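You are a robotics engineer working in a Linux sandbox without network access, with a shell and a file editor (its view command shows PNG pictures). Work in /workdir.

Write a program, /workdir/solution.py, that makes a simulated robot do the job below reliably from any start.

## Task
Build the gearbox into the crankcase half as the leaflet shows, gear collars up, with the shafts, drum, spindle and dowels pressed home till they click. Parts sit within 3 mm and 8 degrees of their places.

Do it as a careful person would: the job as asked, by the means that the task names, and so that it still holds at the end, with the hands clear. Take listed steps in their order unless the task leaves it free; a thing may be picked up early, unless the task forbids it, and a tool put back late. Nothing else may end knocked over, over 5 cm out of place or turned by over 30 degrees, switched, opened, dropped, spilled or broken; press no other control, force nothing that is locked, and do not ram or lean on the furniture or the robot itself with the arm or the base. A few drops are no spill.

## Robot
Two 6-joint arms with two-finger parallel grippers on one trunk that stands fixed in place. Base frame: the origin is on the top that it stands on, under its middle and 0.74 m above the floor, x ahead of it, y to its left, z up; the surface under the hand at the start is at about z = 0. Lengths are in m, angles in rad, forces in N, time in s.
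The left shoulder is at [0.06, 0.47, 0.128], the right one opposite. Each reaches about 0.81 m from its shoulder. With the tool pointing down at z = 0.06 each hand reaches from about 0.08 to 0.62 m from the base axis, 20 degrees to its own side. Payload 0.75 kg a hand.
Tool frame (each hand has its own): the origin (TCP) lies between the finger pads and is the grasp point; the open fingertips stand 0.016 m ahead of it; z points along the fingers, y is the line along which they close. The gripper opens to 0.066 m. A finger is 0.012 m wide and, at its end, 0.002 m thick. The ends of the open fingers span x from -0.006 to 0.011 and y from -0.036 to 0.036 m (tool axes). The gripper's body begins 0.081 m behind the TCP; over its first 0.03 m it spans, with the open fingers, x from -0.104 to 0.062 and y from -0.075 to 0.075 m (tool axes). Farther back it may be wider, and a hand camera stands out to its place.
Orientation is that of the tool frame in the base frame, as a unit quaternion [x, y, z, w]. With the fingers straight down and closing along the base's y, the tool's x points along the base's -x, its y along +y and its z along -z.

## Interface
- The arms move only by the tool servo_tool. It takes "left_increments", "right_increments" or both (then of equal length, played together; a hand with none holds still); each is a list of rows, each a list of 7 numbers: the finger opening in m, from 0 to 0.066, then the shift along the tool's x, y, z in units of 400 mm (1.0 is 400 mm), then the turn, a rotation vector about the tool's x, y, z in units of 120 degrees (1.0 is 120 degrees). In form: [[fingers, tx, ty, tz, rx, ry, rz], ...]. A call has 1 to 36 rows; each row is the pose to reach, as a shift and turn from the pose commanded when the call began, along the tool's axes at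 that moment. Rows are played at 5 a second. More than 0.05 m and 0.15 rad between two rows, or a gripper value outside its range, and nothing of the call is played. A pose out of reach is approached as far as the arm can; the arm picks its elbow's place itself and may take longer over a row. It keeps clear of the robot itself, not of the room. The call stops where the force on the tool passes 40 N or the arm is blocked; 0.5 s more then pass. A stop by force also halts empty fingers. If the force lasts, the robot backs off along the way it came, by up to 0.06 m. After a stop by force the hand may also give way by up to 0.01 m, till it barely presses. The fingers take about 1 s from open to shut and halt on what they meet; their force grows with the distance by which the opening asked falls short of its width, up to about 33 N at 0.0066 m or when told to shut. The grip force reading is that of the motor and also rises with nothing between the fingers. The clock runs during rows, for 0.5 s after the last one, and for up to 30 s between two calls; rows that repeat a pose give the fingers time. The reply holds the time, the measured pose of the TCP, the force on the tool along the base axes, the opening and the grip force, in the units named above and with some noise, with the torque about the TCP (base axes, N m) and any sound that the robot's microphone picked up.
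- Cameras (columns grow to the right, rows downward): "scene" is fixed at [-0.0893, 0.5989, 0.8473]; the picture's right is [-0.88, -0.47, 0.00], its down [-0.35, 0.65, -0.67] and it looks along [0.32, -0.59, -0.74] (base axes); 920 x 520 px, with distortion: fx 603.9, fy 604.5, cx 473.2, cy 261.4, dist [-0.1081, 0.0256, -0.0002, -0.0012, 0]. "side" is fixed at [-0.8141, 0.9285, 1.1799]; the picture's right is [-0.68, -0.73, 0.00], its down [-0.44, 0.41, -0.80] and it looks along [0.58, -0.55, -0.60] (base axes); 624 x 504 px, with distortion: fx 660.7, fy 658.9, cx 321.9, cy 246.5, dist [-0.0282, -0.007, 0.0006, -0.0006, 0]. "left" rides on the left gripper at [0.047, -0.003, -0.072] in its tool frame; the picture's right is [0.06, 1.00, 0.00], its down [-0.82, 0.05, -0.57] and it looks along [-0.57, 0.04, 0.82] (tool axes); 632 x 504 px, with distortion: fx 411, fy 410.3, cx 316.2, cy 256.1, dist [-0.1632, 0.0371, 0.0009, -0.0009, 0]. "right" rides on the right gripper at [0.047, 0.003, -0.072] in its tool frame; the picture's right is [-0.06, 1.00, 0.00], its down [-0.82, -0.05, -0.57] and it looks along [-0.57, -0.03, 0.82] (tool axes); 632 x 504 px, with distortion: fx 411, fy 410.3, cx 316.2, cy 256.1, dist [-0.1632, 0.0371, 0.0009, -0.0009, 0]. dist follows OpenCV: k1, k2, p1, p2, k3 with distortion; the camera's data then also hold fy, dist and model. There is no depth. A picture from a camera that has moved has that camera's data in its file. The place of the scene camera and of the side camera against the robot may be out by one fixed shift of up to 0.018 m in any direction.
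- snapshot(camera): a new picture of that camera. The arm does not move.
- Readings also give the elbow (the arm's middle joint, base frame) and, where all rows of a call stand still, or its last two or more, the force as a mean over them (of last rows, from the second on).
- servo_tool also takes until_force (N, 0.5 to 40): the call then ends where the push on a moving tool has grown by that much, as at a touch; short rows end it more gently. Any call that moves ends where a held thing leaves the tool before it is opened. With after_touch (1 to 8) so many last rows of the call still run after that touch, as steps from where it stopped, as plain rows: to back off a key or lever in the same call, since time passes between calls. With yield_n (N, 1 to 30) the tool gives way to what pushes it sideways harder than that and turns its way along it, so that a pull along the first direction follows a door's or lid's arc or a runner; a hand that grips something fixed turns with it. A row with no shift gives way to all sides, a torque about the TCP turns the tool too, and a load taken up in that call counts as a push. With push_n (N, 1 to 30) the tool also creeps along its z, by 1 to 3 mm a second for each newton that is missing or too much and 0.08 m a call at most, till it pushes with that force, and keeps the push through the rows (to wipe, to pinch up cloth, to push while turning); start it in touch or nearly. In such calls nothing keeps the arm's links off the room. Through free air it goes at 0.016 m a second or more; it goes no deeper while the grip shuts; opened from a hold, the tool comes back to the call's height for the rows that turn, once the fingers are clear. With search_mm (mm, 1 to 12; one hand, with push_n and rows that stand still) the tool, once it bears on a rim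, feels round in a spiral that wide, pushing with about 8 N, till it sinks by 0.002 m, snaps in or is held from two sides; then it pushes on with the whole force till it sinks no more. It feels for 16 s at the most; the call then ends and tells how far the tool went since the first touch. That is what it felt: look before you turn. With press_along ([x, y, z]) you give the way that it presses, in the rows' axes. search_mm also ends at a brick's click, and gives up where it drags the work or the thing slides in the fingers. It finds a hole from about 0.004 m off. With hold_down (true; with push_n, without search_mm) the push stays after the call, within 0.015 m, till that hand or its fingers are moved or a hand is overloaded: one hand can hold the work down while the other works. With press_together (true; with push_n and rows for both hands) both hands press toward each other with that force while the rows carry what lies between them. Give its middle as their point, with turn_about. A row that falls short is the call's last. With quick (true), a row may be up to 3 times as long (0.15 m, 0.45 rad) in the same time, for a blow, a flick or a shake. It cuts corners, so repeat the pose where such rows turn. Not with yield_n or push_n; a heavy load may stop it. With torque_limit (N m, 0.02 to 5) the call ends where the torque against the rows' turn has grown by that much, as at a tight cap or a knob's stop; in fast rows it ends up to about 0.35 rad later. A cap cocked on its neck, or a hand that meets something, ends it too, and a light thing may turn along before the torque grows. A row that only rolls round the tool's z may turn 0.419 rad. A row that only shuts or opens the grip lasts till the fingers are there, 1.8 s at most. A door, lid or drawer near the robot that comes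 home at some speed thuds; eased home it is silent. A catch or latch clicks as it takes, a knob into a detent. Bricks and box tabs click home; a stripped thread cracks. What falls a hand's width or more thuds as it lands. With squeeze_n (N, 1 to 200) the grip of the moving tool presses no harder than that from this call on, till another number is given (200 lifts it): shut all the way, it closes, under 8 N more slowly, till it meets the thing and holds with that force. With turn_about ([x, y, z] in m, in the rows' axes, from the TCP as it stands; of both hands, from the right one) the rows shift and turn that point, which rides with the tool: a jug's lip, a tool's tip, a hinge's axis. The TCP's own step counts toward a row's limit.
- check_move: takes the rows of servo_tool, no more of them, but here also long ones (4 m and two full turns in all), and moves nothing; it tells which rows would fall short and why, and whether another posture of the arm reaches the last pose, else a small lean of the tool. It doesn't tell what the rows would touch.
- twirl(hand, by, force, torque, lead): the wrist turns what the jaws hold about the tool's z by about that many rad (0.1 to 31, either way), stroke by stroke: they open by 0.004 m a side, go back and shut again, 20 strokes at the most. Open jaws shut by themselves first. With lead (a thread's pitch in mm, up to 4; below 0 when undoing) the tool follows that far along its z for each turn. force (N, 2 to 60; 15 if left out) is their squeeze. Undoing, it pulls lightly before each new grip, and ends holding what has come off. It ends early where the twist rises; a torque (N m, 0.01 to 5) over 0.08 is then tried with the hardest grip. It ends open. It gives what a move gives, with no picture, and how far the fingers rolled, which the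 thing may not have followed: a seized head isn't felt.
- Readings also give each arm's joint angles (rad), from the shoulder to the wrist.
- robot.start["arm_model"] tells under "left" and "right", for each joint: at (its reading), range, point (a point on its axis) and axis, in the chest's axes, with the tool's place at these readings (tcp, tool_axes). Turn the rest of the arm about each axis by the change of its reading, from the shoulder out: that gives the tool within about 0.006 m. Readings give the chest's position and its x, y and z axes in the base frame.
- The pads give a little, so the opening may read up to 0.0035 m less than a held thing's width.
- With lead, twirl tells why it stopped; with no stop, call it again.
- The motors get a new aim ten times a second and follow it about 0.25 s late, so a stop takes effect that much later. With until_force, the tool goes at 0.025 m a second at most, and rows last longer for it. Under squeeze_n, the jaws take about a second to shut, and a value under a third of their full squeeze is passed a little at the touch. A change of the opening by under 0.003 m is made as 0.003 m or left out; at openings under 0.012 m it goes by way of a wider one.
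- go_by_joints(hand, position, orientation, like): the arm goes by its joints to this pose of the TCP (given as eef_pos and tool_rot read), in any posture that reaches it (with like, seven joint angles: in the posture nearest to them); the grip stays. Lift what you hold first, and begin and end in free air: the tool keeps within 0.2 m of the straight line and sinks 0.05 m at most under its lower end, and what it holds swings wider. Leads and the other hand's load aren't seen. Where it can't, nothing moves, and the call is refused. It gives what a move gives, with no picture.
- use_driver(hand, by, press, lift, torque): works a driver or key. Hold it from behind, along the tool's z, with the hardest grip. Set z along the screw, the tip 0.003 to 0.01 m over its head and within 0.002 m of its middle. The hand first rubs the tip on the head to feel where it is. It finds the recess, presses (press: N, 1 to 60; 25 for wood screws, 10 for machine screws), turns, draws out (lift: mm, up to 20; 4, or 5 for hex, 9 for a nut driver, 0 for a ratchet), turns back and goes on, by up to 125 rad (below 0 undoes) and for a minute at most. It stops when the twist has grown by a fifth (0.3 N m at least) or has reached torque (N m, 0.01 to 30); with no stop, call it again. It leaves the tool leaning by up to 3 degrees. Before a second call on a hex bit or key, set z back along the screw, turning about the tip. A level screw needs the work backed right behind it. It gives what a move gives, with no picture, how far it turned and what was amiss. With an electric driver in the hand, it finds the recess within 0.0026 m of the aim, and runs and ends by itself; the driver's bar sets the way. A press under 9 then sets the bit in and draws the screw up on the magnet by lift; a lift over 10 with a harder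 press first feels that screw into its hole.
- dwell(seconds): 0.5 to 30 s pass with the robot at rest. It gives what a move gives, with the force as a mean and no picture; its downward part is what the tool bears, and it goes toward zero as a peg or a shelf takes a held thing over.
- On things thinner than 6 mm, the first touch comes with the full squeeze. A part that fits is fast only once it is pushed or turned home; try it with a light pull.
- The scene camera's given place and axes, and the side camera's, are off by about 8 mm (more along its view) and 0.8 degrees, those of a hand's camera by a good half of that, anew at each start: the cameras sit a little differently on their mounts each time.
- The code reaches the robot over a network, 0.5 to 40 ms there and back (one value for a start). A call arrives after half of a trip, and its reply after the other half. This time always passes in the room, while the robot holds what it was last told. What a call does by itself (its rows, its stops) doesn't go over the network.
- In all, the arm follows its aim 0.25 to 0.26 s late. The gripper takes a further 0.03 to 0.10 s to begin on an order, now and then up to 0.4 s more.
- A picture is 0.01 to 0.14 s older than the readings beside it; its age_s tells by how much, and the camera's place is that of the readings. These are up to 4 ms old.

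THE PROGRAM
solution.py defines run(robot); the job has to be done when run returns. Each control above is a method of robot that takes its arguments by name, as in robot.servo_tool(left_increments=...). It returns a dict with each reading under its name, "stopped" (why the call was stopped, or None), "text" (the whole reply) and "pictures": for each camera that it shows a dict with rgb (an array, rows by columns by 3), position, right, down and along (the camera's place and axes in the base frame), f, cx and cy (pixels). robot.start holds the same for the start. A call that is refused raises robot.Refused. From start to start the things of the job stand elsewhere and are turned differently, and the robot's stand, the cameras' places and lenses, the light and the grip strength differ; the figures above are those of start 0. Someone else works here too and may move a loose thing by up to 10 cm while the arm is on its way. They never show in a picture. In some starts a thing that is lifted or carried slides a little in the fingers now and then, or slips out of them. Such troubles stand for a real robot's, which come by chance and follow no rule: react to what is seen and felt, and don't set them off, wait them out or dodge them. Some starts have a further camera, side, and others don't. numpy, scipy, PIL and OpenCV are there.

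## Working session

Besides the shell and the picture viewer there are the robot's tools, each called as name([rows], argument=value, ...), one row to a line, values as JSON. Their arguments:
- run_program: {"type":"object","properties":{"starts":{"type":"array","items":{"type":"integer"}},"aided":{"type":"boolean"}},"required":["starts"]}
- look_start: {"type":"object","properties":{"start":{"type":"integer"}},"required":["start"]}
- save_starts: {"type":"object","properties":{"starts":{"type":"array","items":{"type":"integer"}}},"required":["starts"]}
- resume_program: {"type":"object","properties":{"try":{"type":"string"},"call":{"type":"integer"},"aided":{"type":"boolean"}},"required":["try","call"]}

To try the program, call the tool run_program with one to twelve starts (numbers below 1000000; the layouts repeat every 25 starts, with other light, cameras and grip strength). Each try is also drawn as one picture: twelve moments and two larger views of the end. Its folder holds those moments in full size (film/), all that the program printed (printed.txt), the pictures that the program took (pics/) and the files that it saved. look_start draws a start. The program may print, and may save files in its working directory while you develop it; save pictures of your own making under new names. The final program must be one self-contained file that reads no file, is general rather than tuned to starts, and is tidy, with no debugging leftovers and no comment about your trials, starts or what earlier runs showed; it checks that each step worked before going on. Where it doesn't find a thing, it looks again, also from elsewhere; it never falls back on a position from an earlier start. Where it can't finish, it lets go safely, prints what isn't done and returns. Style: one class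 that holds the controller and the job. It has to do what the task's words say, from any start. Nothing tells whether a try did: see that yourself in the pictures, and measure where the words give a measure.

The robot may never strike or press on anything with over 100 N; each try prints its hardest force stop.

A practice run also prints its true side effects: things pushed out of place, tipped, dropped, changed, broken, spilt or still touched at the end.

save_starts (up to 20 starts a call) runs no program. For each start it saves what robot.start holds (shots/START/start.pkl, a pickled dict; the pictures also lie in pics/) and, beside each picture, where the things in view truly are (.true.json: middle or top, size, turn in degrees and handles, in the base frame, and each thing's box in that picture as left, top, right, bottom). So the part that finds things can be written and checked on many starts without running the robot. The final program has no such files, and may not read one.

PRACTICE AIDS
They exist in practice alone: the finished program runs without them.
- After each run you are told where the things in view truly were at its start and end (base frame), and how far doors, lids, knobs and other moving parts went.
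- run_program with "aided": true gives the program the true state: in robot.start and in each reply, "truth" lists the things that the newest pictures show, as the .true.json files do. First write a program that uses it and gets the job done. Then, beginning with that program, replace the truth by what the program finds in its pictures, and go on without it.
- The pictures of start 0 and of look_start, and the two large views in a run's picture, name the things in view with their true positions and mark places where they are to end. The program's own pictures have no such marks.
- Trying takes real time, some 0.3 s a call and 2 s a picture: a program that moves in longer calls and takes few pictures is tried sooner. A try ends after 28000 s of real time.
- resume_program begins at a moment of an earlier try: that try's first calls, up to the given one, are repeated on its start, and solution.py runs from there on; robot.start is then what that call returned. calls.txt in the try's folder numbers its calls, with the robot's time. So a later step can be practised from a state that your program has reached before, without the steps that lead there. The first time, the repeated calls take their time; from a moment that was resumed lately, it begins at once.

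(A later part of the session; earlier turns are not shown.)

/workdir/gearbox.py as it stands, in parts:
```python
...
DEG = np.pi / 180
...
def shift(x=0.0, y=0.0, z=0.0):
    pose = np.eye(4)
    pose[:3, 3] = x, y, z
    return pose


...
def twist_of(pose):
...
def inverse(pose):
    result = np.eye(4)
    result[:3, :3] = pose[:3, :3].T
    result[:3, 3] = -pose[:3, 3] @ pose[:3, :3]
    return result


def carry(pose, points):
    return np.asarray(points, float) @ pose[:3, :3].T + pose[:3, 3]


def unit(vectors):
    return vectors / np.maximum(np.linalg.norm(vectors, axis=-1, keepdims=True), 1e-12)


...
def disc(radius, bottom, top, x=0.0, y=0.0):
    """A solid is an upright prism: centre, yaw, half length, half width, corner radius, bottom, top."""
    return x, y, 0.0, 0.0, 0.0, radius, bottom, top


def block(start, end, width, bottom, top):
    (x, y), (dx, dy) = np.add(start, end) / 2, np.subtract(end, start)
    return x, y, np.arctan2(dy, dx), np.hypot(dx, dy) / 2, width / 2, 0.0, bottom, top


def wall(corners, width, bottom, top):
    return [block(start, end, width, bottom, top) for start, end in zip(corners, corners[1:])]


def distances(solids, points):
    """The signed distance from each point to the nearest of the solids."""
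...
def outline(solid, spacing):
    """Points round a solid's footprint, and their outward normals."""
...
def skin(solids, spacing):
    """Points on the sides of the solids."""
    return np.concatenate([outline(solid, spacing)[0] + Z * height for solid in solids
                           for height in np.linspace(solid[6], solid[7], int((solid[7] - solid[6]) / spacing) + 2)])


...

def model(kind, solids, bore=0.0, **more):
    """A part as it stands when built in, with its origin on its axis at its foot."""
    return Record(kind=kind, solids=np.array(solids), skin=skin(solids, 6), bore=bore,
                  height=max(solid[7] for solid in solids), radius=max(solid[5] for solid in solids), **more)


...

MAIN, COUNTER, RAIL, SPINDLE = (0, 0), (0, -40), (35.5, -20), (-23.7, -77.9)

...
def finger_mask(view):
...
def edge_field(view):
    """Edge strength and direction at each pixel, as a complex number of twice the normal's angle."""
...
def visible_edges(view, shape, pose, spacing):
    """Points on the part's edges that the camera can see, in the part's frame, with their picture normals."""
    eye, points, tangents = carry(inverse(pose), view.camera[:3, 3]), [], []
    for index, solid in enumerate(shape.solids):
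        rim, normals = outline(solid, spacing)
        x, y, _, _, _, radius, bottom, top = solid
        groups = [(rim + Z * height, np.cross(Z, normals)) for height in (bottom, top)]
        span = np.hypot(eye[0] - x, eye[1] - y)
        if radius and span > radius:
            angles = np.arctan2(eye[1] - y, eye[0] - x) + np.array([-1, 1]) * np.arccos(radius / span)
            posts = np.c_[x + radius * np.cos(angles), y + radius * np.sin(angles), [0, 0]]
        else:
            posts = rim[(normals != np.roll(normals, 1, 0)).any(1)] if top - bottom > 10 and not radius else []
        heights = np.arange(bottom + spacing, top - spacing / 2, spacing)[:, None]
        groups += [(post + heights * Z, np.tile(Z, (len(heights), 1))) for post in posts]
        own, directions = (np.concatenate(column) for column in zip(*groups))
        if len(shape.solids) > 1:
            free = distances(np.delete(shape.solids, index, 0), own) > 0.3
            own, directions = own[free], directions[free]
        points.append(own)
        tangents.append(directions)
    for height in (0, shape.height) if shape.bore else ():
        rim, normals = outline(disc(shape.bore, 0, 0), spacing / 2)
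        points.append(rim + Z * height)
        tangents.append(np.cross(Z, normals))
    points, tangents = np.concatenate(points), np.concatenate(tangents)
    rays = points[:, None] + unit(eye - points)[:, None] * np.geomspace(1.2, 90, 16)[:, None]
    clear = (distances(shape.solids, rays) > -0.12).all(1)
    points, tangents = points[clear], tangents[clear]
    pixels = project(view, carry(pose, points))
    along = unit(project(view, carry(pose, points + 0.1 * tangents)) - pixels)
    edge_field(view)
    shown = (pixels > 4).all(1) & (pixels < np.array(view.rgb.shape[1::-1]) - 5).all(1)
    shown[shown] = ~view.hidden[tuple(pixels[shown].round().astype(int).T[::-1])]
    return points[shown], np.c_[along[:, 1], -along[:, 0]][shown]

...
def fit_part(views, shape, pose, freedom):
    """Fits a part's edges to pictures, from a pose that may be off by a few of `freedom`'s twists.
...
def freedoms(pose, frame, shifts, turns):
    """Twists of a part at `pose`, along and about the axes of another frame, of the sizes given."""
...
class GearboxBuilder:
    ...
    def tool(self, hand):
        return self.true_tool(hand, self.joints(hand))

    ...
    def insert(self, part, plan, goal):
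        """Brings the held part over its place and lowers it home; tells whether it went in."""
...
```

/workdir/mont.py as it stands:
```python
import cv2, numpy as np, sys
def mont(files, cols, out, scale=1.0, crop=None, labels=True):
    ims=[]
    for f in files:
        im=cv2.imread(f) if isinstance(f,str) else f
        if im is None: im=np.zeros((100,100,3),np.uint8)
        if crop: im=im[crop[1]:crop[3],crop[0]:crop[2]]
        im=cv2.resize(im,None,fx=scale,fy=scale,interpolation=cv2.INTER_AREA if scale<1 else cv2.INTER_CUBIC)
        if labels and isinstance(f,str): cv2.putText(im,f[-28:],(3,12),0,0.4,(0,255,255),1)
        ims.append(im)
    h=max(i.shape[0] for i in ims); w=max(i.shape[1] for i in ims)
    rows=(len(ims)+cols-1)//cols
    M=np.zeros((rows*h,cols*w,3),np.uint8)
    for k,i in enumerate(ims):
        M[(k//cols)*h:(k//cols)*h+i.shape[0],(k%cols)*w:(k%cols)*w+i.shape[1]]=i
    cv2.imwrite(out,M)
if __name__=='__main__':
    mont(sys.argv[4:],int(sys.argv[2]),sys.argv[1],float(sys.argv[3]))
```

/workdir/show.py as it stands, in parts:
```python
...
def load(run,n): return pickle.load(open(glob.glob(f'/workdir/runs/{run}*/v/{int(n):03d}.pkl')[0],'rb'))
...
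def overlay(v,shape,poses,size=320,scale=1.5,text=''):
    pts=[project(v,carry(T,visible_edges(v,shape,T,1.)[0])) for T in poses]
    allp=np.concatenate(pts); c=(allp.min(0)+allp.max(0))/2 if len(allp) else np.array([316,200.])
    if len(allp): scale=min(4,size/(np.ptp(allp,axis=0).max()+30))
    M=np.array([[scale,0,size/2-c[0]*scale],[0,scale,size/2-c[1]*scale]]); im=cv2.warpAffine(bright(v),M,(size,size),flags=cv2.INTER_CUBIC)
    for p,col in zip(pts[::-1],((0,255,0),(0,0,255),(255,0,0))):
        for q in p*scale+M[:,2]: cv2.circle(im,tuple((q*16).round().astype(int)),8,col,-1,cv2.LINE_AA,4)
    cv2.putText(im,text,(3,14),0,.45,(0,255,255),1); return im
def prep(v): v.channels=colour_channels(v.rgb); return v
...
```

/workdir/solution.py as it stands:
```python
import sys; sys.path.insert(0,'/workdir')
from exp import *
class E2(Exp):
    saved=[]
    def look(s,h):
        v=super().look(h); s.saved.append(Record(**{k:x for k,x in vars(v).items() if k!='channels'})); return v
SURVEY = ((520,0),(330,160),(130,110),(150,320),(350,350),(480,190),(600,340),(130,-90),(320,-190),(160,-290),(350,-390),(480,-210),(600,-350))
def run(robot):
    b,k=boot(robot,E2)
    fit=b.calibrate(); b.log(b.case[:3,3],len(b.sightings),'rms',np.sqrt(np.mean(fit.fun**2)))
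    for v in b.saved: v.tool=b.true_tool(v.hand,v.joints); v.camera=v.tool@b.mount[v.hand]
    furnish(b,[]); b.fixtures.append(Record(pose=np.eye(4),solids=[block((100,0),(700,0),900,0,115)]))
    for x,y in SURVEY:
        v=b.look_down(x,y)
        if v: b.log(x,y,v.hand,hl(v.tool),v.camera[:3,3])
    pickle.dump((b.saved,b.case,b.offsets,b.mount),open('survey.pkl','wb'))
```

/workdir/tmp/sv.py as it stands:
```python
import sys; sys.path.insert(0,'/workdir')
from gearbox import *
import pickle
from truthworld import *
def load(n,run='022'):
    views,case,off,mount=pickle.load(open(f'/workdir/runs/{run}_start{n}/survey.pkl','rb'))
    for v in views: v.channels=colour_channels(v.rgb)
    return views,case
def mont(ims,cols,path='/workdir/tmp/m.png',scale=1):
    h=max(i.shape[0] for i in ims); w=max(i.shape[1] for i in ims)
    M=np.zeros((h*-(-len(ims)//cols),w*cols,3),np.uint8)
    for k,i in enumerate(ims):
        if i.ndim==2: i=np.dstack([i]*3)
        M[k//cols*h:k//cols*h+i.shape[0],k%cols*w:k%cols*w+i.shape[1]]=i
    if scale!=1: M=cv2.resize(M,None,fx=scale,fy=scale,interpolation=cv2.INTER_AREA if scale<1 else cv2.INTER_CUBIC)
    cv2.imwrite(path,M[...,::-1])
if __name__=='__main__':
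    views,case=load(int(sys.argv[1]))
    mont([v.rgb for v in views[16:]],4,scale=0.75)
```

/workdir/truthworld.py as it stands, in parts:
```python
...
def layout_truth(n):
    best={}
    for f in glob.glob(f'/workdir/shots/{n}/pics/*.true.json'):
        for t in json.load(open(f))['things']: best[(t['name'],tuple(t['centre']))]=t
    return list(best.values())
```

View /workdir/tmp/m.png

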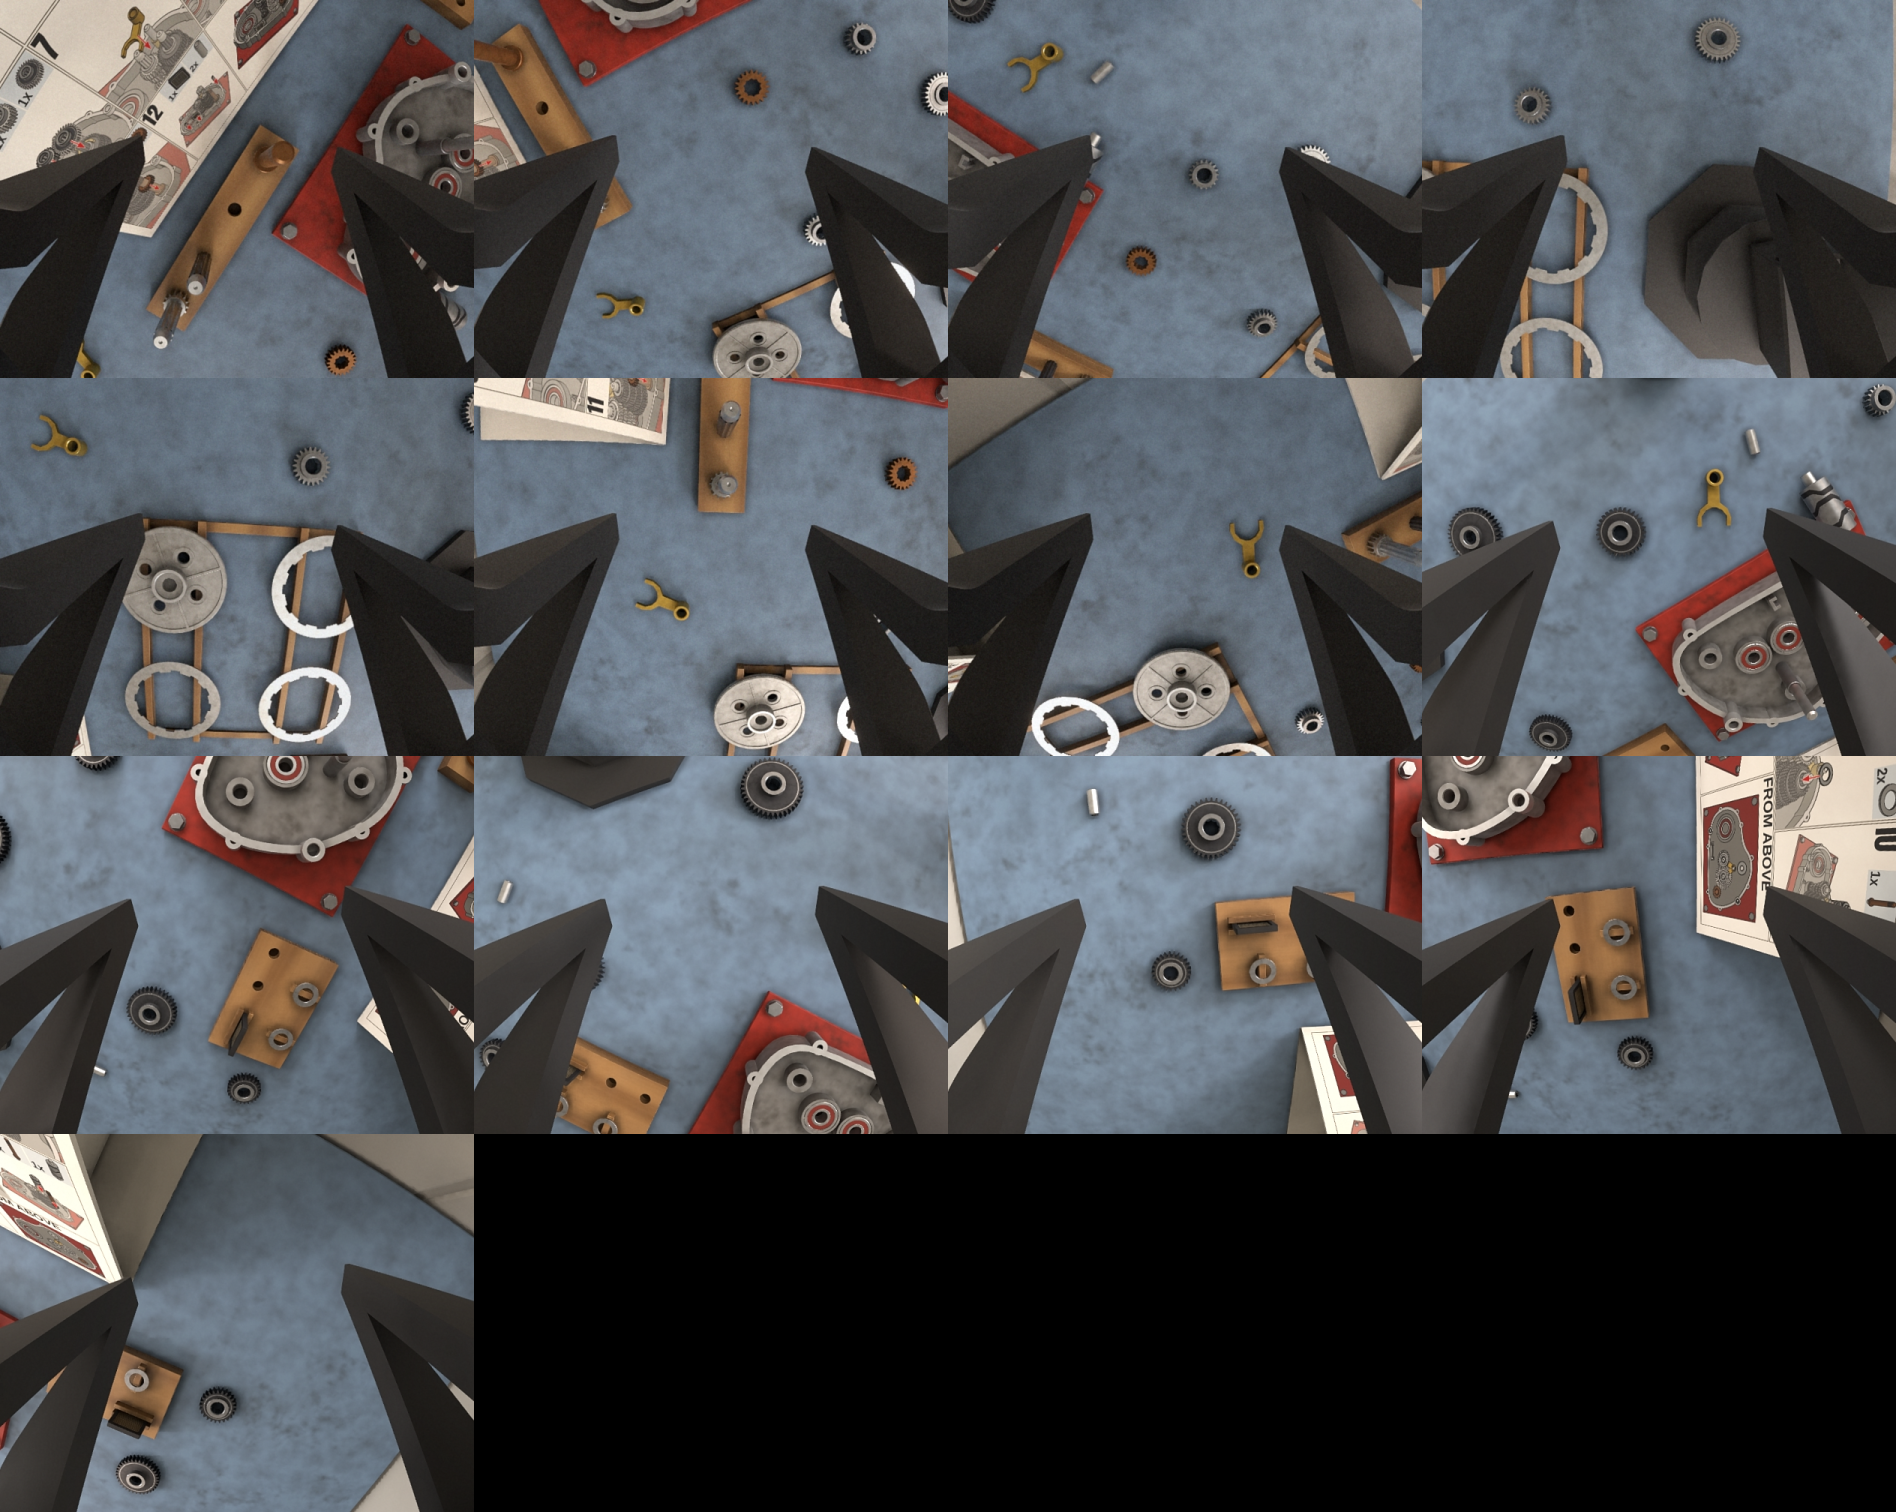

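```bash
cd /workdir && cat show.py; ls runs/020_start3/v runs/019_start3/v runs/013_start3/v; cat runs/020_start3/solution.py | head -40; python - <<'E'
from truthworld import *
for t in layout_truth(3): print(t)
E
```

```text
"""Dev: montage of saved views. usage: show.py run n n n..."""
import sys,glob,pickle
from gearbox import *
from mont import mont
def load(run,n): return pickle.load(open(glob.glob(f'/workdir/runs/{run}*/v/{int(n):03d}.pkl')[0],'rb'))
def bright(v): return (255*(v.rgb[...,::-1]/255.)**.75).astype(np.uint8).copy()
def overlay(v,shape,poses,size=320,scale=1.5,text=''):
    pts=[project(v,carry(T,visible_edges(v,shape,T,1.)[0])) for T in poses]
    allp=np.concatenate(pts); c=(allp.min(0)+allp.max(0))/2 if len(allp) else np.array([316,200.])
    if len(allp): scale=min(4,size/(np.ptp(allp,axis=0).max()+30))
    M=np.array([[scale,0,size/2-c[0]*scale],[0,scale,size/2-c[1]*scale]]); im=cv2.warpAffine(bright(v),M,(size,size),flags=cv2.INTER_CUBIC)
    for p,col in zip(pts[::-1],((0,255,0),(0,0,255),(255,0,0))):
        for q in p*scale+M[:,2]: cv2.circle(im,tuple((q*16).round().astype(int)),8,col,-1,cv2.LINE_AA,4)
    cv2.putText(im,text,(3,14),0,.45,(0,255,255),1); return im
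def prep(v): v.channels=colour_channels(v.rgb); return v
if __name__=='__main__':
    ims=[]
    for n in sys.argv[2:]:
        v=load(sys.argv[1],n); im=bright(v); cv2.putText(im,f'{n} {v.tag}',(3,14),0,.5,(0,255,255),1); ims.append(im)
    mont(ims,3,'/workdir/tmp/m.png')
runs/013_start3/v:
036.pkl
047.pkl
060.pkl
073.pkl
082.pkl
095.pkl
102.pkl

runs/019_start3/v:
036.pkl
043.pkl
045.pkl
047.pkl
068.pkl
070.pkl
077.pkl
079.pkl
081.pkl
100.pkl
104.pkl
112.pkl
114.pkl
116.pkl
126.pkl
129.pkl

runs/020_start3/v:
036.pkl
038.pkl
040.pkl
042.pkl
044.pkl
046.pkl
048.pkl
050.pkl
052.pkl
054.pkl
056.pkl
058.pkl
061.pkl
063.pkl
065.pkl
067.pkl
069.pkl
071.pkl
073.pkl
075.pkl
077.pkl
079.pkl
081.pkl
083.pkl
085.pkl
import sys; sys.path.insert(0,'/workdir')
from exp import *
def run(robot):
    b,k=boot(robot,Exp,'013_start3/ck00.pkl')
    for h in ('left','right'):
        b.make_way(h)
        for p in sorted(b.parts,key=lambda p:p.pose[0,3]):
            c=carry(p.pose,[19.5*(p.name=='shift fork'),0,p.model.height/2])
            if (c[1]>-50)!=(h=='left'): continue
            bearing=np.arctan2(*(c-SHOULDER[h])[1::-1]); far=np.linalg.norm((c-SHOULDER[h])[:2])>480
            for tag,head,lean in (('top',np.pi,35),('oblique',0,25)) if far else (('top',0,-30),('oblique',0,25)):
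                if tag=='top' and far: head,lean=np.pi,-35
                A=pointing_down(bearing+head,lean*DEG)
                T=b.viewpoint(h,c,135+p.model.height*.5*(p.model.kind=='shaft'),A,0.3); T=within_reach(h,T)
                if joint_margin(b.joints_for(h,T))<0 or b.gaps(carry(T,hand_skin(66))).min()<3: b.log('skip',p.name,tag); continue
                b.travel(h,T); b.look(h); b.keep(tag,p,p.pose,p.pose)
{'name': 'largest countershaft gear', 'centre': [0.168, -0.218, 0.008], 'size': [0.058, 0.058, 0.016], 'yaw': 89.0, 'tilt': 0, 'foot_top_z': [0.0, 0.016]}
{'name': 'large countershaft gear', 'centre': [0.612, -0.259, 0.008], 'size': [0.052, 0.052, 0.016], 'yaw': -4.0, 'tilt': 0, 'foot_top_z': [0.0, 0.016]}
{'name': 'small countershaft gear', 'centre': [0.199, -0.353, 0.008], 'size': [0.046, 0.046, 0.016], 'yaw': 31.0, 'tilt': 0, 'foot_top_z': [0.0, 0.016]}
{'name': 'smallest countershaft gear', 'centre': [0.359, -0.424, 0.007], 'size': [0.037, 0.037, 0.013], 'yaw': 67.0, 'tilt': 0, 'foot_top_z': [0.0, 0.013]}
{'name': 'small mainshaft gear', 'centre': [0.602, 0.341, 0.008], 'size': [0.026, 0.026, 0.016], 'yaw': -12.0, 'tilt': 0, 'foot_top_z': [0.0, 0.016], 'box': [436, 340, 463, 367]}
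{'name': 'medium mainshaft gear', 'centre': [0.251, 0.0, 0.008], 'size': [0.032, 0.032, 0.016], 'yaw': 156.0, 'tilt': 0, 'foot_top_z': [0.0, 0.016], 'box': [76, -17, 128, 7]}
{'name': 'large mainshaft gear', 'centre': [0.145, 0.223, 0.007], 'size': [0.042, 0.042, 0.013], 'yaw': -76.0, 'tilt': 0, 'foot_top_z': [0.0, 0.013]}
{'name': 'kick pinion', 'centre': [0.514, 0.103, 0.005], 'size': [0.029, 0.029, 0.01], 'yaw': 34.0, 'tilt': 0, 'foot_top_z': [0.0, 0.01], 'box': [224, 264, 259, 297]}
{'name': 'shift fork', 'centre': [0.234, 0.3, 0.008], 'size': [0.055, 0.034, 0.016], 'yaw': -140.0, 'tilt': 0, 'foot_top_z': [0.0, 0.016], 'box': [485, -19, 541, 23]}
{'name': 'shift fork', 'centre': [0.137, 0.023, 0.008], 'size': [0.055, 0.034, 0.016], 'yaw': 93.0, 'tilt': 0, 'foot_top_z': [0.0, 0.016]}
{'name': 'thrust washer', 'centre': [0.423, -0.24, 0.025], 'size': [0.026, 0.026, 0.002], 'yaw': -101.0, 'tilt': 0, 'foot_top_z': [0.024, 0.026]}
{'name': 'thrust washer', 'centre': [0.413, -0.295, 0.025], 'size': [0.026, 0.026, 0.002], 'yaw': -101.0, 'tilt': 0, 'foot_top_z': [0.024, 0.026]}
{'name': 'oil strainer', 'centre': [0.366, -0.294, 0.033], 'size': [0.036, 0.005, 0.034], 'yaw': -101.0, 'tilt': 0, 'foot_top_z': [0.016, 0.05]}
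{'name': 'mainshaft', 'centre': [0.497, 0.346, 0.051], 'size': [0.02, 0.02, 0.089], 'yaw': -91.0, 'tilt': 0, 'foot_top_z': [0.006, 0.095]}
{'name': 'countershaft', 'centre': [0.497, 0.296, 0.051], 'size': [0.015, 0.015, 0.089], 'yaw': -91.0, 'tilt': 0, 'foot_top_z': [0.006, 0.095], 'box': [430, 279, 468, 346]}
{'name': 'shift drum', 'centre': [0.377, 0.238, 0.015], 'size': [0.03, 0.03, 0.08], 'yaw': -48.0, 'tilt': 90, 'foot_top_z': [0.0, 0.03], 'box': [359, 127, 449, 197]}
```

```bash
cd /workdir && cp gearbox.py tmp/gearbox_v2.py && python - <<'E'
s=open('gearbox.py').read()
a=s.index('def model(kind'); b=s.index('MAIN, COUNTER, RAIL')
s=s[:a]+'''def model(kind, colour, solids, body=None, profiles=()):
    """A part as it stands when built in, with its origin on its axis at its foot.

    `solids` are what it bumps with. Its edges in a picture are those of `body` and of the `profiles`.
    """
    return Record(kind=kind, colour=colour, solids=np.array(solids), skin=skin(solids, 6),
                  body=np.array(body or solids), profiles=profiles,
                  height=max(solid[7] for solid in solids), radius=max(solid[5] for solid in solids))


def ring(radius, height, x=0.0, y=0.0):
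    """A profile is a closed line of corners, anticlockwise, with the heights of its bottom and top."""
    angles = np.linspace(0, 2 * np.pi, 41)
    return np.c_[x + radius * np.cos(angles), y + radius * np.sin(angles)], height, height


def gear(colour, diameter, collar, height):
    radius = diameter / 2
    grooves = [ring(radius - inset, 10) for inset in (3.0, 4.2) if radius - 4.2 > collar / 2 + 1]
    return model("gear", colour, [disc(radius, 0, 10), disc(collar / 2, 10, height)], [disc(collar / 2, 10, height)],
                 [ring(7.6, height), ring(radius + 1.8, 10), *grooves])


PRONG = [(47, 14.7), (39, 14.7), (30.5, 11), (25.5, 3)]
FORK_SIDE = np.array([(28.7, 3), (31.5, 9), (38, 12.7), (47.8, 12.8), (47.8, 16.8), (40.5, 17.2), (36, 16.3),
                      (29, 12.2), (24.5, 6), (6, 6)])
FORK_PROFILE = np.r_[FORK_SIDE[::-1] * [1, -1], FORK_SIDE], 0, 4
SHAFT_TIP = [disc(6.7, 79, 85), disc(5, 85, 89)]
MODELS = {
    "mainshaft": model("shaft", "grey", [disc(5, 0, 10), disc(10, 10, 26), disc(7.4, 26, 79), *SHAFT_TIP]),
    "countershaft": model("shaft", "dark", [disc(5, 0, 10), disc(7.4, 10, 79), *SHAFT_TIP]),
    "kick spindle": model("shaft", "brown", [disc(5, 0, 10), disc(11, 10, 13), disc(7.4, 13, 103)]),
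    "largest countershaft gear": gear("dark", 58, 24, 16),
    "large countershaft gear": gear("dark", 52, 24, 16),
    "small countershaft gear": gear("dark", 46, 24, 16),
    "smallest countershaft gear": gear("dark", 37, 24, 13),
    "small mainshaft gear": gear("grey", 26, 21, 16),
    "medium mainshaft gear": gear("grey", 32, 23, 16),
    "large mainshaft gear": gear("grey", 42, 23, 13),
    "kick pinion": model("gear", "brown", [disc(14.5, 0, 10)], [disc(12.6, 0, 10)], [ring(7.6, 10), ring(16.3, 10)]),
    "shift fork": model("fork", "yellow", [disc(8, 0, 16), block((5, 0), (27, 0), 11.5, 0, 4), *wall(PRONG, 4.3, 0, 4),
                                           *wall(np.multiply(PRONG, [1, -1]), 4.3, 0, 4)],
                        [disc(8, 0, 16)], [ring(5.3, 16), FORK_PROFILE]),
    "thrust washer": model("washer", "grey", [disc(13, 0, 2)], profiles=[ring(7.7, 2)]),
    "shift drum": model("drum", "grey", [disc(5, 0, 10), disc(15, 10, 70), disc(5.5, 70, 80)]),
    "oil strainer": model("strainer", "dark", [block((-18, 0), (18, 0), 5, 0, 34)]),
    "case dowel": model("dowel", "grey", [disc(5, 0, 20)], profiles=[ring(3.5, 0), ring(3.5, 20)])}

'''+s[b:]
s=s.replace('''    for index, solid in enumerate(shape.solids):
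        rim, normals = outline(solid, spacing)''','''    for index, solid in enumerate(shape.body):
        rim, normals = outline(solid, spacing)''')
s=s.replace('''        if len(shape.solids) > 1:
            free = distances(np.delete(shape.solids, index, 0), own) > 0.3''','''        if len(shape.body) > 1:
            free = distances(np.delete(shape.body, index, 0), own) > 0.3''')
a=s.index('    for height in (0, shape.height) if shape.bore'); b=s.index('    points, tangents = np.concatenate(points)')
s=s[:a]+'''    for corners, bottom, top in shape.profiles:
        lengths = np.r_[0, np.cumsum(np.linalg.norm(np.diff(corners, axis=0), axis=1))]
        marks = np.linspace(0, lengths[-1], int(lengths[-1] / spacing) + 8)
        line = np.c_[np.interp(marks, lengths, corners[:, 0]), np.interp(marks, lengths, corners[:, 1]), 0 * marks]
        rim, directions = (line[1:] + line[:-1]) / 2, unit(np.diff(line, axis=0))
        facing = (((eye - rim) * np.cross(directions, Z)).sum(1) > 0) & (bottom < top)
        points += [rim + Z * top, rim[facing] + Z * bottom]
        tangents += [directions, directions[facing]]
'''+s[b:]
s=s.replace("clear = (distances(shape.solids, rays) > -0.12).all(1)","clear = (distances(shape.body, rays) > -0.12).all(1)")
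open('gearbox.py','w').write(s)
E
cat > tmp/rf.py <<'E'
import sys; sys.path.insert(0,'/workdir')
from show import *
import time
np.set_printoptions(precision=1,suppress=True)
run=sys.argv[1]
ns=sys.argv[2:] or sorted(int(f[-7:-4]) for f in glob.glob(f'/workdir/runs/{run}*/v/*.pkl'))
ims=[]
for n in ns:
    v=prep(load(run,n)); m=MODELS[v.name]; T=v.expect; t=time.time()
    if v.tag=='held':
        edge_field(v); v.edges=v.steady
        F=freedoms(T,v.tool@shift(z=10),(.8,.3,.8),(.5,2,.5))
    else:
        keyed=m.kind in('fork','strainer') or abs(T[2,2])<.7
        F=freedoms(T,shift(*carry(T,Z*m.height/2)),(2.5,2.5,0),(0,0,4*keyed))
    P,f=fit_part([v],m,T,F)
    print(n,v.tag,v.name,P[:3,3]-T[:3,3],twist_of(inverse(T)@P)[3:]/DEG,'%.2f'%f,'%.1fs'%(time.time()-t))
    ims.append(overlay(v,m,[P],size=300,text=f'{n} {v.tag} {f:.2f}'))
mont(ims,6,'/workdir/tmp/m.png')
E
python tmp/rf.py 020
```

```text
36 top shift fork [-0.4 -1.7  0. ] [0.  0.  0.7] 0.62 0.0s
38 oblique shift fork [-0.5 -1.7  0. ] [0.  0.  0.6] 0.62 0.0s
40 top large mainshaft gear [-1.  -2.1  0. ] [0. 0. 0.] 0.56 0.0s
42 oblique large mainshaft gear [-0.9 -0.8  0. ] [0. 0. 0.] 0.51 0.0s
44 top shift fork [-0.9 -1.8  0. ] [0.  0.  0.5] 0.67 0.0s
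46 oblique shift fork [-0.4 -1.7  0. ] [0.  0.  1.4] 0.58 0.0s
48 oblique medium mainshaft gear [-0.2  0.1  0. ] [0. 0. 0.] 0.43 0.0s
50 oblique shift drum [ 1.1 -3.5  0. ] [-0.5  0.   0. ] 0.46 0.1s
52 oblique kick spindle [ 0.6 -1.9  0. ] [0. 0. 0.] 0.59 0.0s
54 oblique mainshaft [ 1.4 -2.1  0. ] [0. 0. 0.] 0.50 0.1s
56 oblique countershaft [ 0.8 -2.2  0. ] [0. 0. 0.] 0.60 0.0s
58 oblique case dowel [-5.4  0.8  0. ] [ 1.9  0.  -0. ] 0.50 0.0s
61 top largest countershaft gear [-2.8  0.5  0. ] [0. 0. 0.] 0.04 0.0s
63 oblique largest countershaft gear [0. 0. 0.] [0. 0. 0.] 0.00 0.1s
65 top small countershaft gear [-2.2 -1.1  0. ] [0. 0. 0.] 0.70 0.0s
67 top smallest countershaft gear [-2.  -1.4  0. ] [0. 0. 0.] 0.72 0.0s
69 oblique smallest countershaft gear [-2.6 -1.8  0. ] [0. 0. 0.] 0.58 0.1s
71 top oil strainer [-1.9 -1.7  0. ] [0.  0.  0.3] 0.65 0.0s
73 oblique oil strainer [-1.8 -1.9  0. ] [ 0.   0.  -0.1] 0.62 0.0s
75 top thrust washer [-1.9 -1.4  0. ] [0. 0. 0.] 0.87 0.0s
77 oblique thrust washer [-2.  -1.2  0. ] [0. 0. 0.] 0.74 0.0s
79 top thrust washer [-1.4 -1.3  0. ] [0. 0. 0.] 0.87 0.0s
81 oblique thrust washer [-1.7 -1.4  0. ] [0. 0. 0.] 0.72 0.0s
83 oblique large countershaft gear [-1.4 -1.3  0. ] [0. 0. 0.] 0.60 0.1s
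85 oblique case dowel [-3.2 -0.1  0. ] [-0.6  0.   0. ] 0.04 0.0s
```

View /workdir/tmp/m.png

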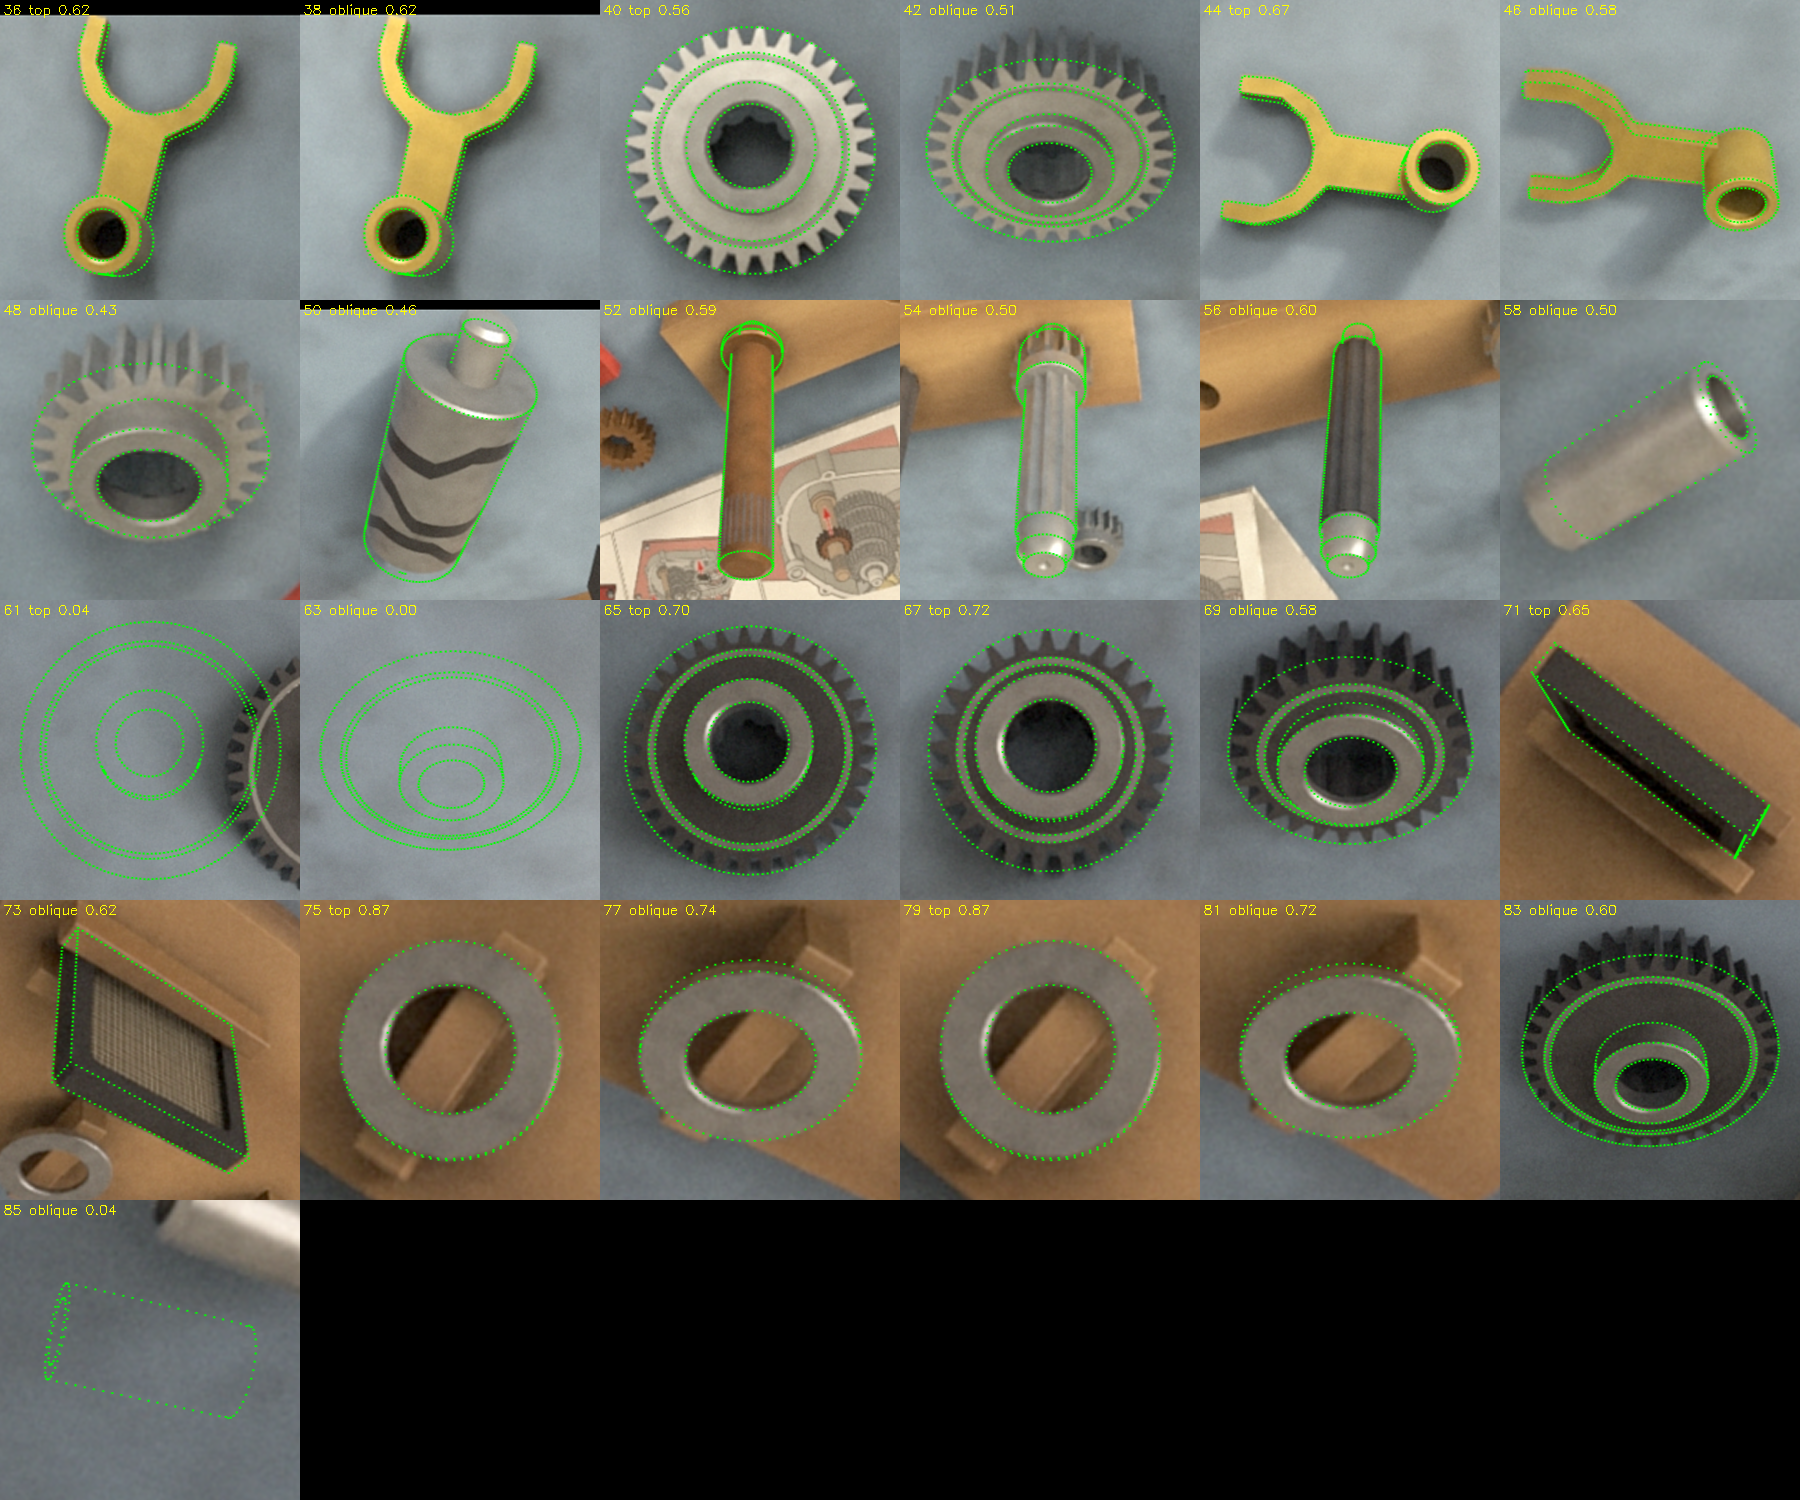

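```bash
cd /workdir && python - <<'E'
from truthworld import *
seen=set()
for n in range(25):
    for t in layout_truth(n):
        if t['name'] in ('case dowel','kick spindle','shift drum'): print(n,t['name'],t['centre'],t['size'],t['yaw'],t['tilt'],t['foot_top_z']) if n<9 else None
        seen.add(t['name'])
print(seen)
f=glob.glob('/workdir/shots/0/pics/*.true.json')[0]; d=json.load(open(f)); print({k:v for k,v in d.items() if k!='things'})
E
python tmp/rf.py 019
```

```text
0 shift drum [0.235, 0.048, 0.021] [0.03, 0.03, 0.08] -179.0 104 [-0.003, 0.045]
1 shift drum [0.624, 0.348, 0.015] [0.03, 0.03, 0.08] 101.0 90 [0.0, 0.03]
2 shift drum [0.151, 0.088, 0.015] [0.03, 0.03, 0.08] -58.0 90 [0.0, 0.03]
3 shift drum [0.377, 0.238, 0.015] [0.03, 0.03, 0.08] -48.0 90 [0.0, 0.03]
4 shift drum [0.141, -0.021, 0.015] [0.03, 0.03, 0.08] 175.0 90 [0.0, 0.03]
5 shift drum [0.428, 0.192, 0.015] [0.03, 0.03, 0.08] 123.0 90 [0.0, 0.03]
6 shift drum [0.421, 0.095, 0.023] [0.03, 0.03, 0.08] 141.0 90 [0.008, 0.038]
7 shift drum [0.285, 0.26, 0.015] [0.03, 0.03, 0.08] 55.0 90 [0.0, 0.03]
8 shift drum [0.058, 0.28, 0.015] [0.03, 0.03, 0.08] 12.0 90 [0.0, 0.03]
{'large countershaft gear', 'kick pinion', 'shift fork', 'smallest countershaft gear', 'small mainshaft gear', 'thrust washer', 'small countershaft gear', 'largest countershaft gear', 'oil strainer', 'mainshaft', 'large mainshaft gear', 'shift drum', 'countershaft', 'medium mainshaft gear'}
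{'time_s': 0.0}
36 rest mainshaft [-0.4 -0.6  0. ] [0. 0. 0.] 0.43 0.1s
43 held mainshaft [0.1 0.3 2. ] [ 1.3 -0.8  0.1] 0.29 0.1s
45 held mainshaft [ 0.8 -1.1  0.1] [-0.8  0.   0. ] 0.33 0.1s
47 held mainshaft [-0.1 -0.1  0. ] [-0.   0.1  0. ] 0.37 0.1s
68 after mainshaft [-0.2 -0.3  0. ] [0. 0. 0.] 0.47 0.1s
70 rest countershaft [-3.2 -3.2  0. ] [0. 0. 0.] 0.63 0.1s
77 held countershaft [-0.6  1.8  0.8] [1.2 0.1 0.1] 0.45 0.1s
79 held countershaft [-0.2  0.   0. ] [-0.2 -0.   0. ] 0.43 0.1s
81 held countershaft [-0.8 -0.   1.1] [0.9 0.  0. ] 0.47 0.1s
100 after countershaft [-0.1  0.2  0. ] [0. 0. 0.] 0.52 0.0s
104 rest largest countershaft gear [-1.7 -0.8  0. ] [0. 0. 0.] 0.64 0.1s
112 held largest countershaft gear [-2.1  0.2  1.8] [0.7 0.2 0. ] 0.41 0.1s
114 held largest countershaft gear [ 1.2  3.  -1.4] [ 0.5  4.2 -0. ] 0.65 0.1s
116 held largest countershaft gear [ 1.2  3.3 -1.6] [ 0.3  4.3 -0. ] 0.67 0.1s
126 after largest countershaft gear [ 0.1 -0.1  0. ] [0. 0. 0.] 0.52 0.1s
129 rest small mainshaft gear [0. 0. 0.] [0. 0. 0.] 0.00 0.0s
```

View /workdir/tmp/m.png

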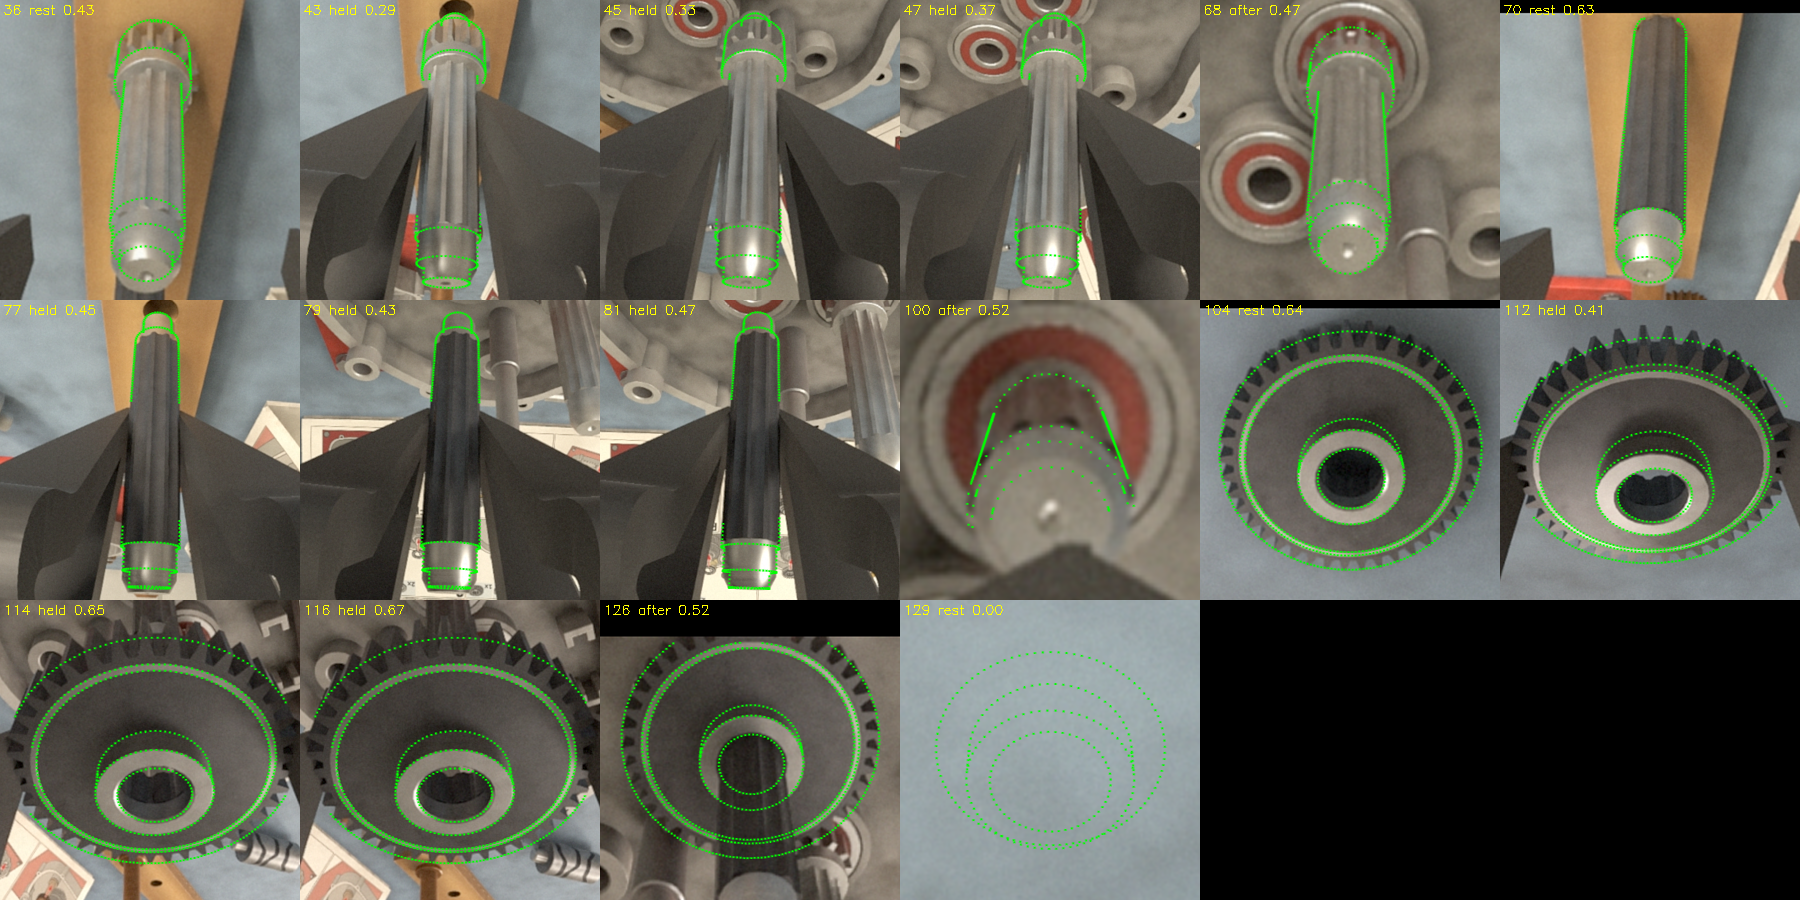

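```bash
cd /workdir && grep -rh "dowel" runs/01*/printed.txt runs/0*/log.txt | head -3; cat > tmp/d1.py <<'E'
from sv import *
ims=[]
for n in (0,6,7,13,15,22):
    views,case=load(n)
    for k in (18,20,23,25):
        v=views[k]; b=v.channels['blue']; fm=finger_mask(v)
        core=cv2.erode(fm.astype(np.uint8),np.ones((25,25)))>0
        print(n,k,v.hand,'finger %.2f'%np.median(b[core]),'pct',np.round(np.percentile(b[~fm],[10,30,50,70,90]),2),'light',np.round(np.exp(np.percentile(v.channels['light'][~fm],[10,50,90,99]))))
        c=cv2.applyColorMap(np.clip((b+.3)/.9*255,0,255).astype(np.uint8),cv2.COLORMAP_TURBO)[...,::-1]
        ims.append(c)
mont(ims,6,scale=.5)
E
cd tmp && python d1.py
```

```text
[56 14s] skip case dowel top
[83 36s] skip case dowel top
0 18 left finger -0.11 pct [0.15 0.18 0.2  0.21 0.22] light [104. 127. 145. 154.]
0 20 left finger -0.11 pct [-0.13  0.15  0.18  0.2   0.22] light [ 93. 117. 145. 245.]
0 23 right finger -0.09 pct [-0.14  0.18  0.2   0.21  0.22] light [ 86. 133. 153. 169.]
0 25 right finger -0.11 pct [-0.29  0.16  0.19  0.2   0.22] light [ 78. 147. 160. 176.]
6 18 left finger -0.21 pct [-0.24  0.09  0.1   0.11  0.13] light [ 79. 112. 143. 159.]
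6 20 left finger -0.19 pct [-0.54 -0.05  0.09  0.1   0.11] light [ 87. 114. 139. 209.]
6 23 right finger -0.17 pct [-0.23  0.11  0.13  0.14  0.16] light [ 66. 105. 129. 149.]
6 25 right finger -0.17 pct [-0.26  0.1   0.12  0.14  0.15] light [ 57. 113. 133. 159.]
7 18 left finger -0.05 pct [-0.17  0.15  0.18  0.2   0.22] light [ 85. 118. 138. 153.]
7 20 left finger -0.04 pct [-0.29  0.15  0.19  0.22  0.24] light [ 82. 112. 131. 174.]
7 23 right finger -0.02 pct [-0.03  0.2   0.23  0.24  0.26] light [ 84. 124. 143. 174.]
7 25 right finger -0.08 pct [-0.09  0.17  0.21  0.23  0.25] light [ 54. 113. 128. 147.]
13 18 left finger -0.07 pct [0.16 0.21 0.23 0.24 0.25] light [109. 126. 153. 188.]
13 20 left finger -0.08 pct [-0.27  0.16  0.2   0.22  0.24] light [ 88. 124. 152. 248.]
13 23 right finger -0.01 pct [-0.08  0.24  0.26  0.27  0.29] light [ 78. 118. 131. 150.]
13 25 right finger -0.04 pct [-0.09  0.22  0.25  0.27  0.28] light [ 56. 112. 126. 152.]
15 18 left finger -0.16 pct [-0.24  0.07  0.09  0.12  0.14] light [101. 144. 173. 184.]
15 20 left finger -0.18 pct [-0.51  0.06  0.09  0.11  0.14] light [ 96. 128. 154. 194.]
15 23 right finger -0.25 pct [-0.34 -0.03 -0.01  0.01  0.04] light [100. 158. 183. 207.]
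15 25 right finger -0.27 pct [-0.3  -0.01  0.    0.01  0.03] light [ 79. 151. 165. 187.]
22 18 left finger -0.18 pct [-0.21  0.11  0.13  0.14  0.15] light [100. 141. 166. 176.]
22 20 left finger -0.18 pct [-0.27  0.09  0.11  0.12  0.14] light [ 92. 134. 151. 216.]
22 23 right finger -0.23 pct [-0.22  0.1   0.11  0.12  0.13] light [ 70. 105. 120. 131.]
22 25 right finger -0.21 pct [-0.28  0.08  0.1   0.11  0.12] light [ 57. 105. 116. 130.]
```

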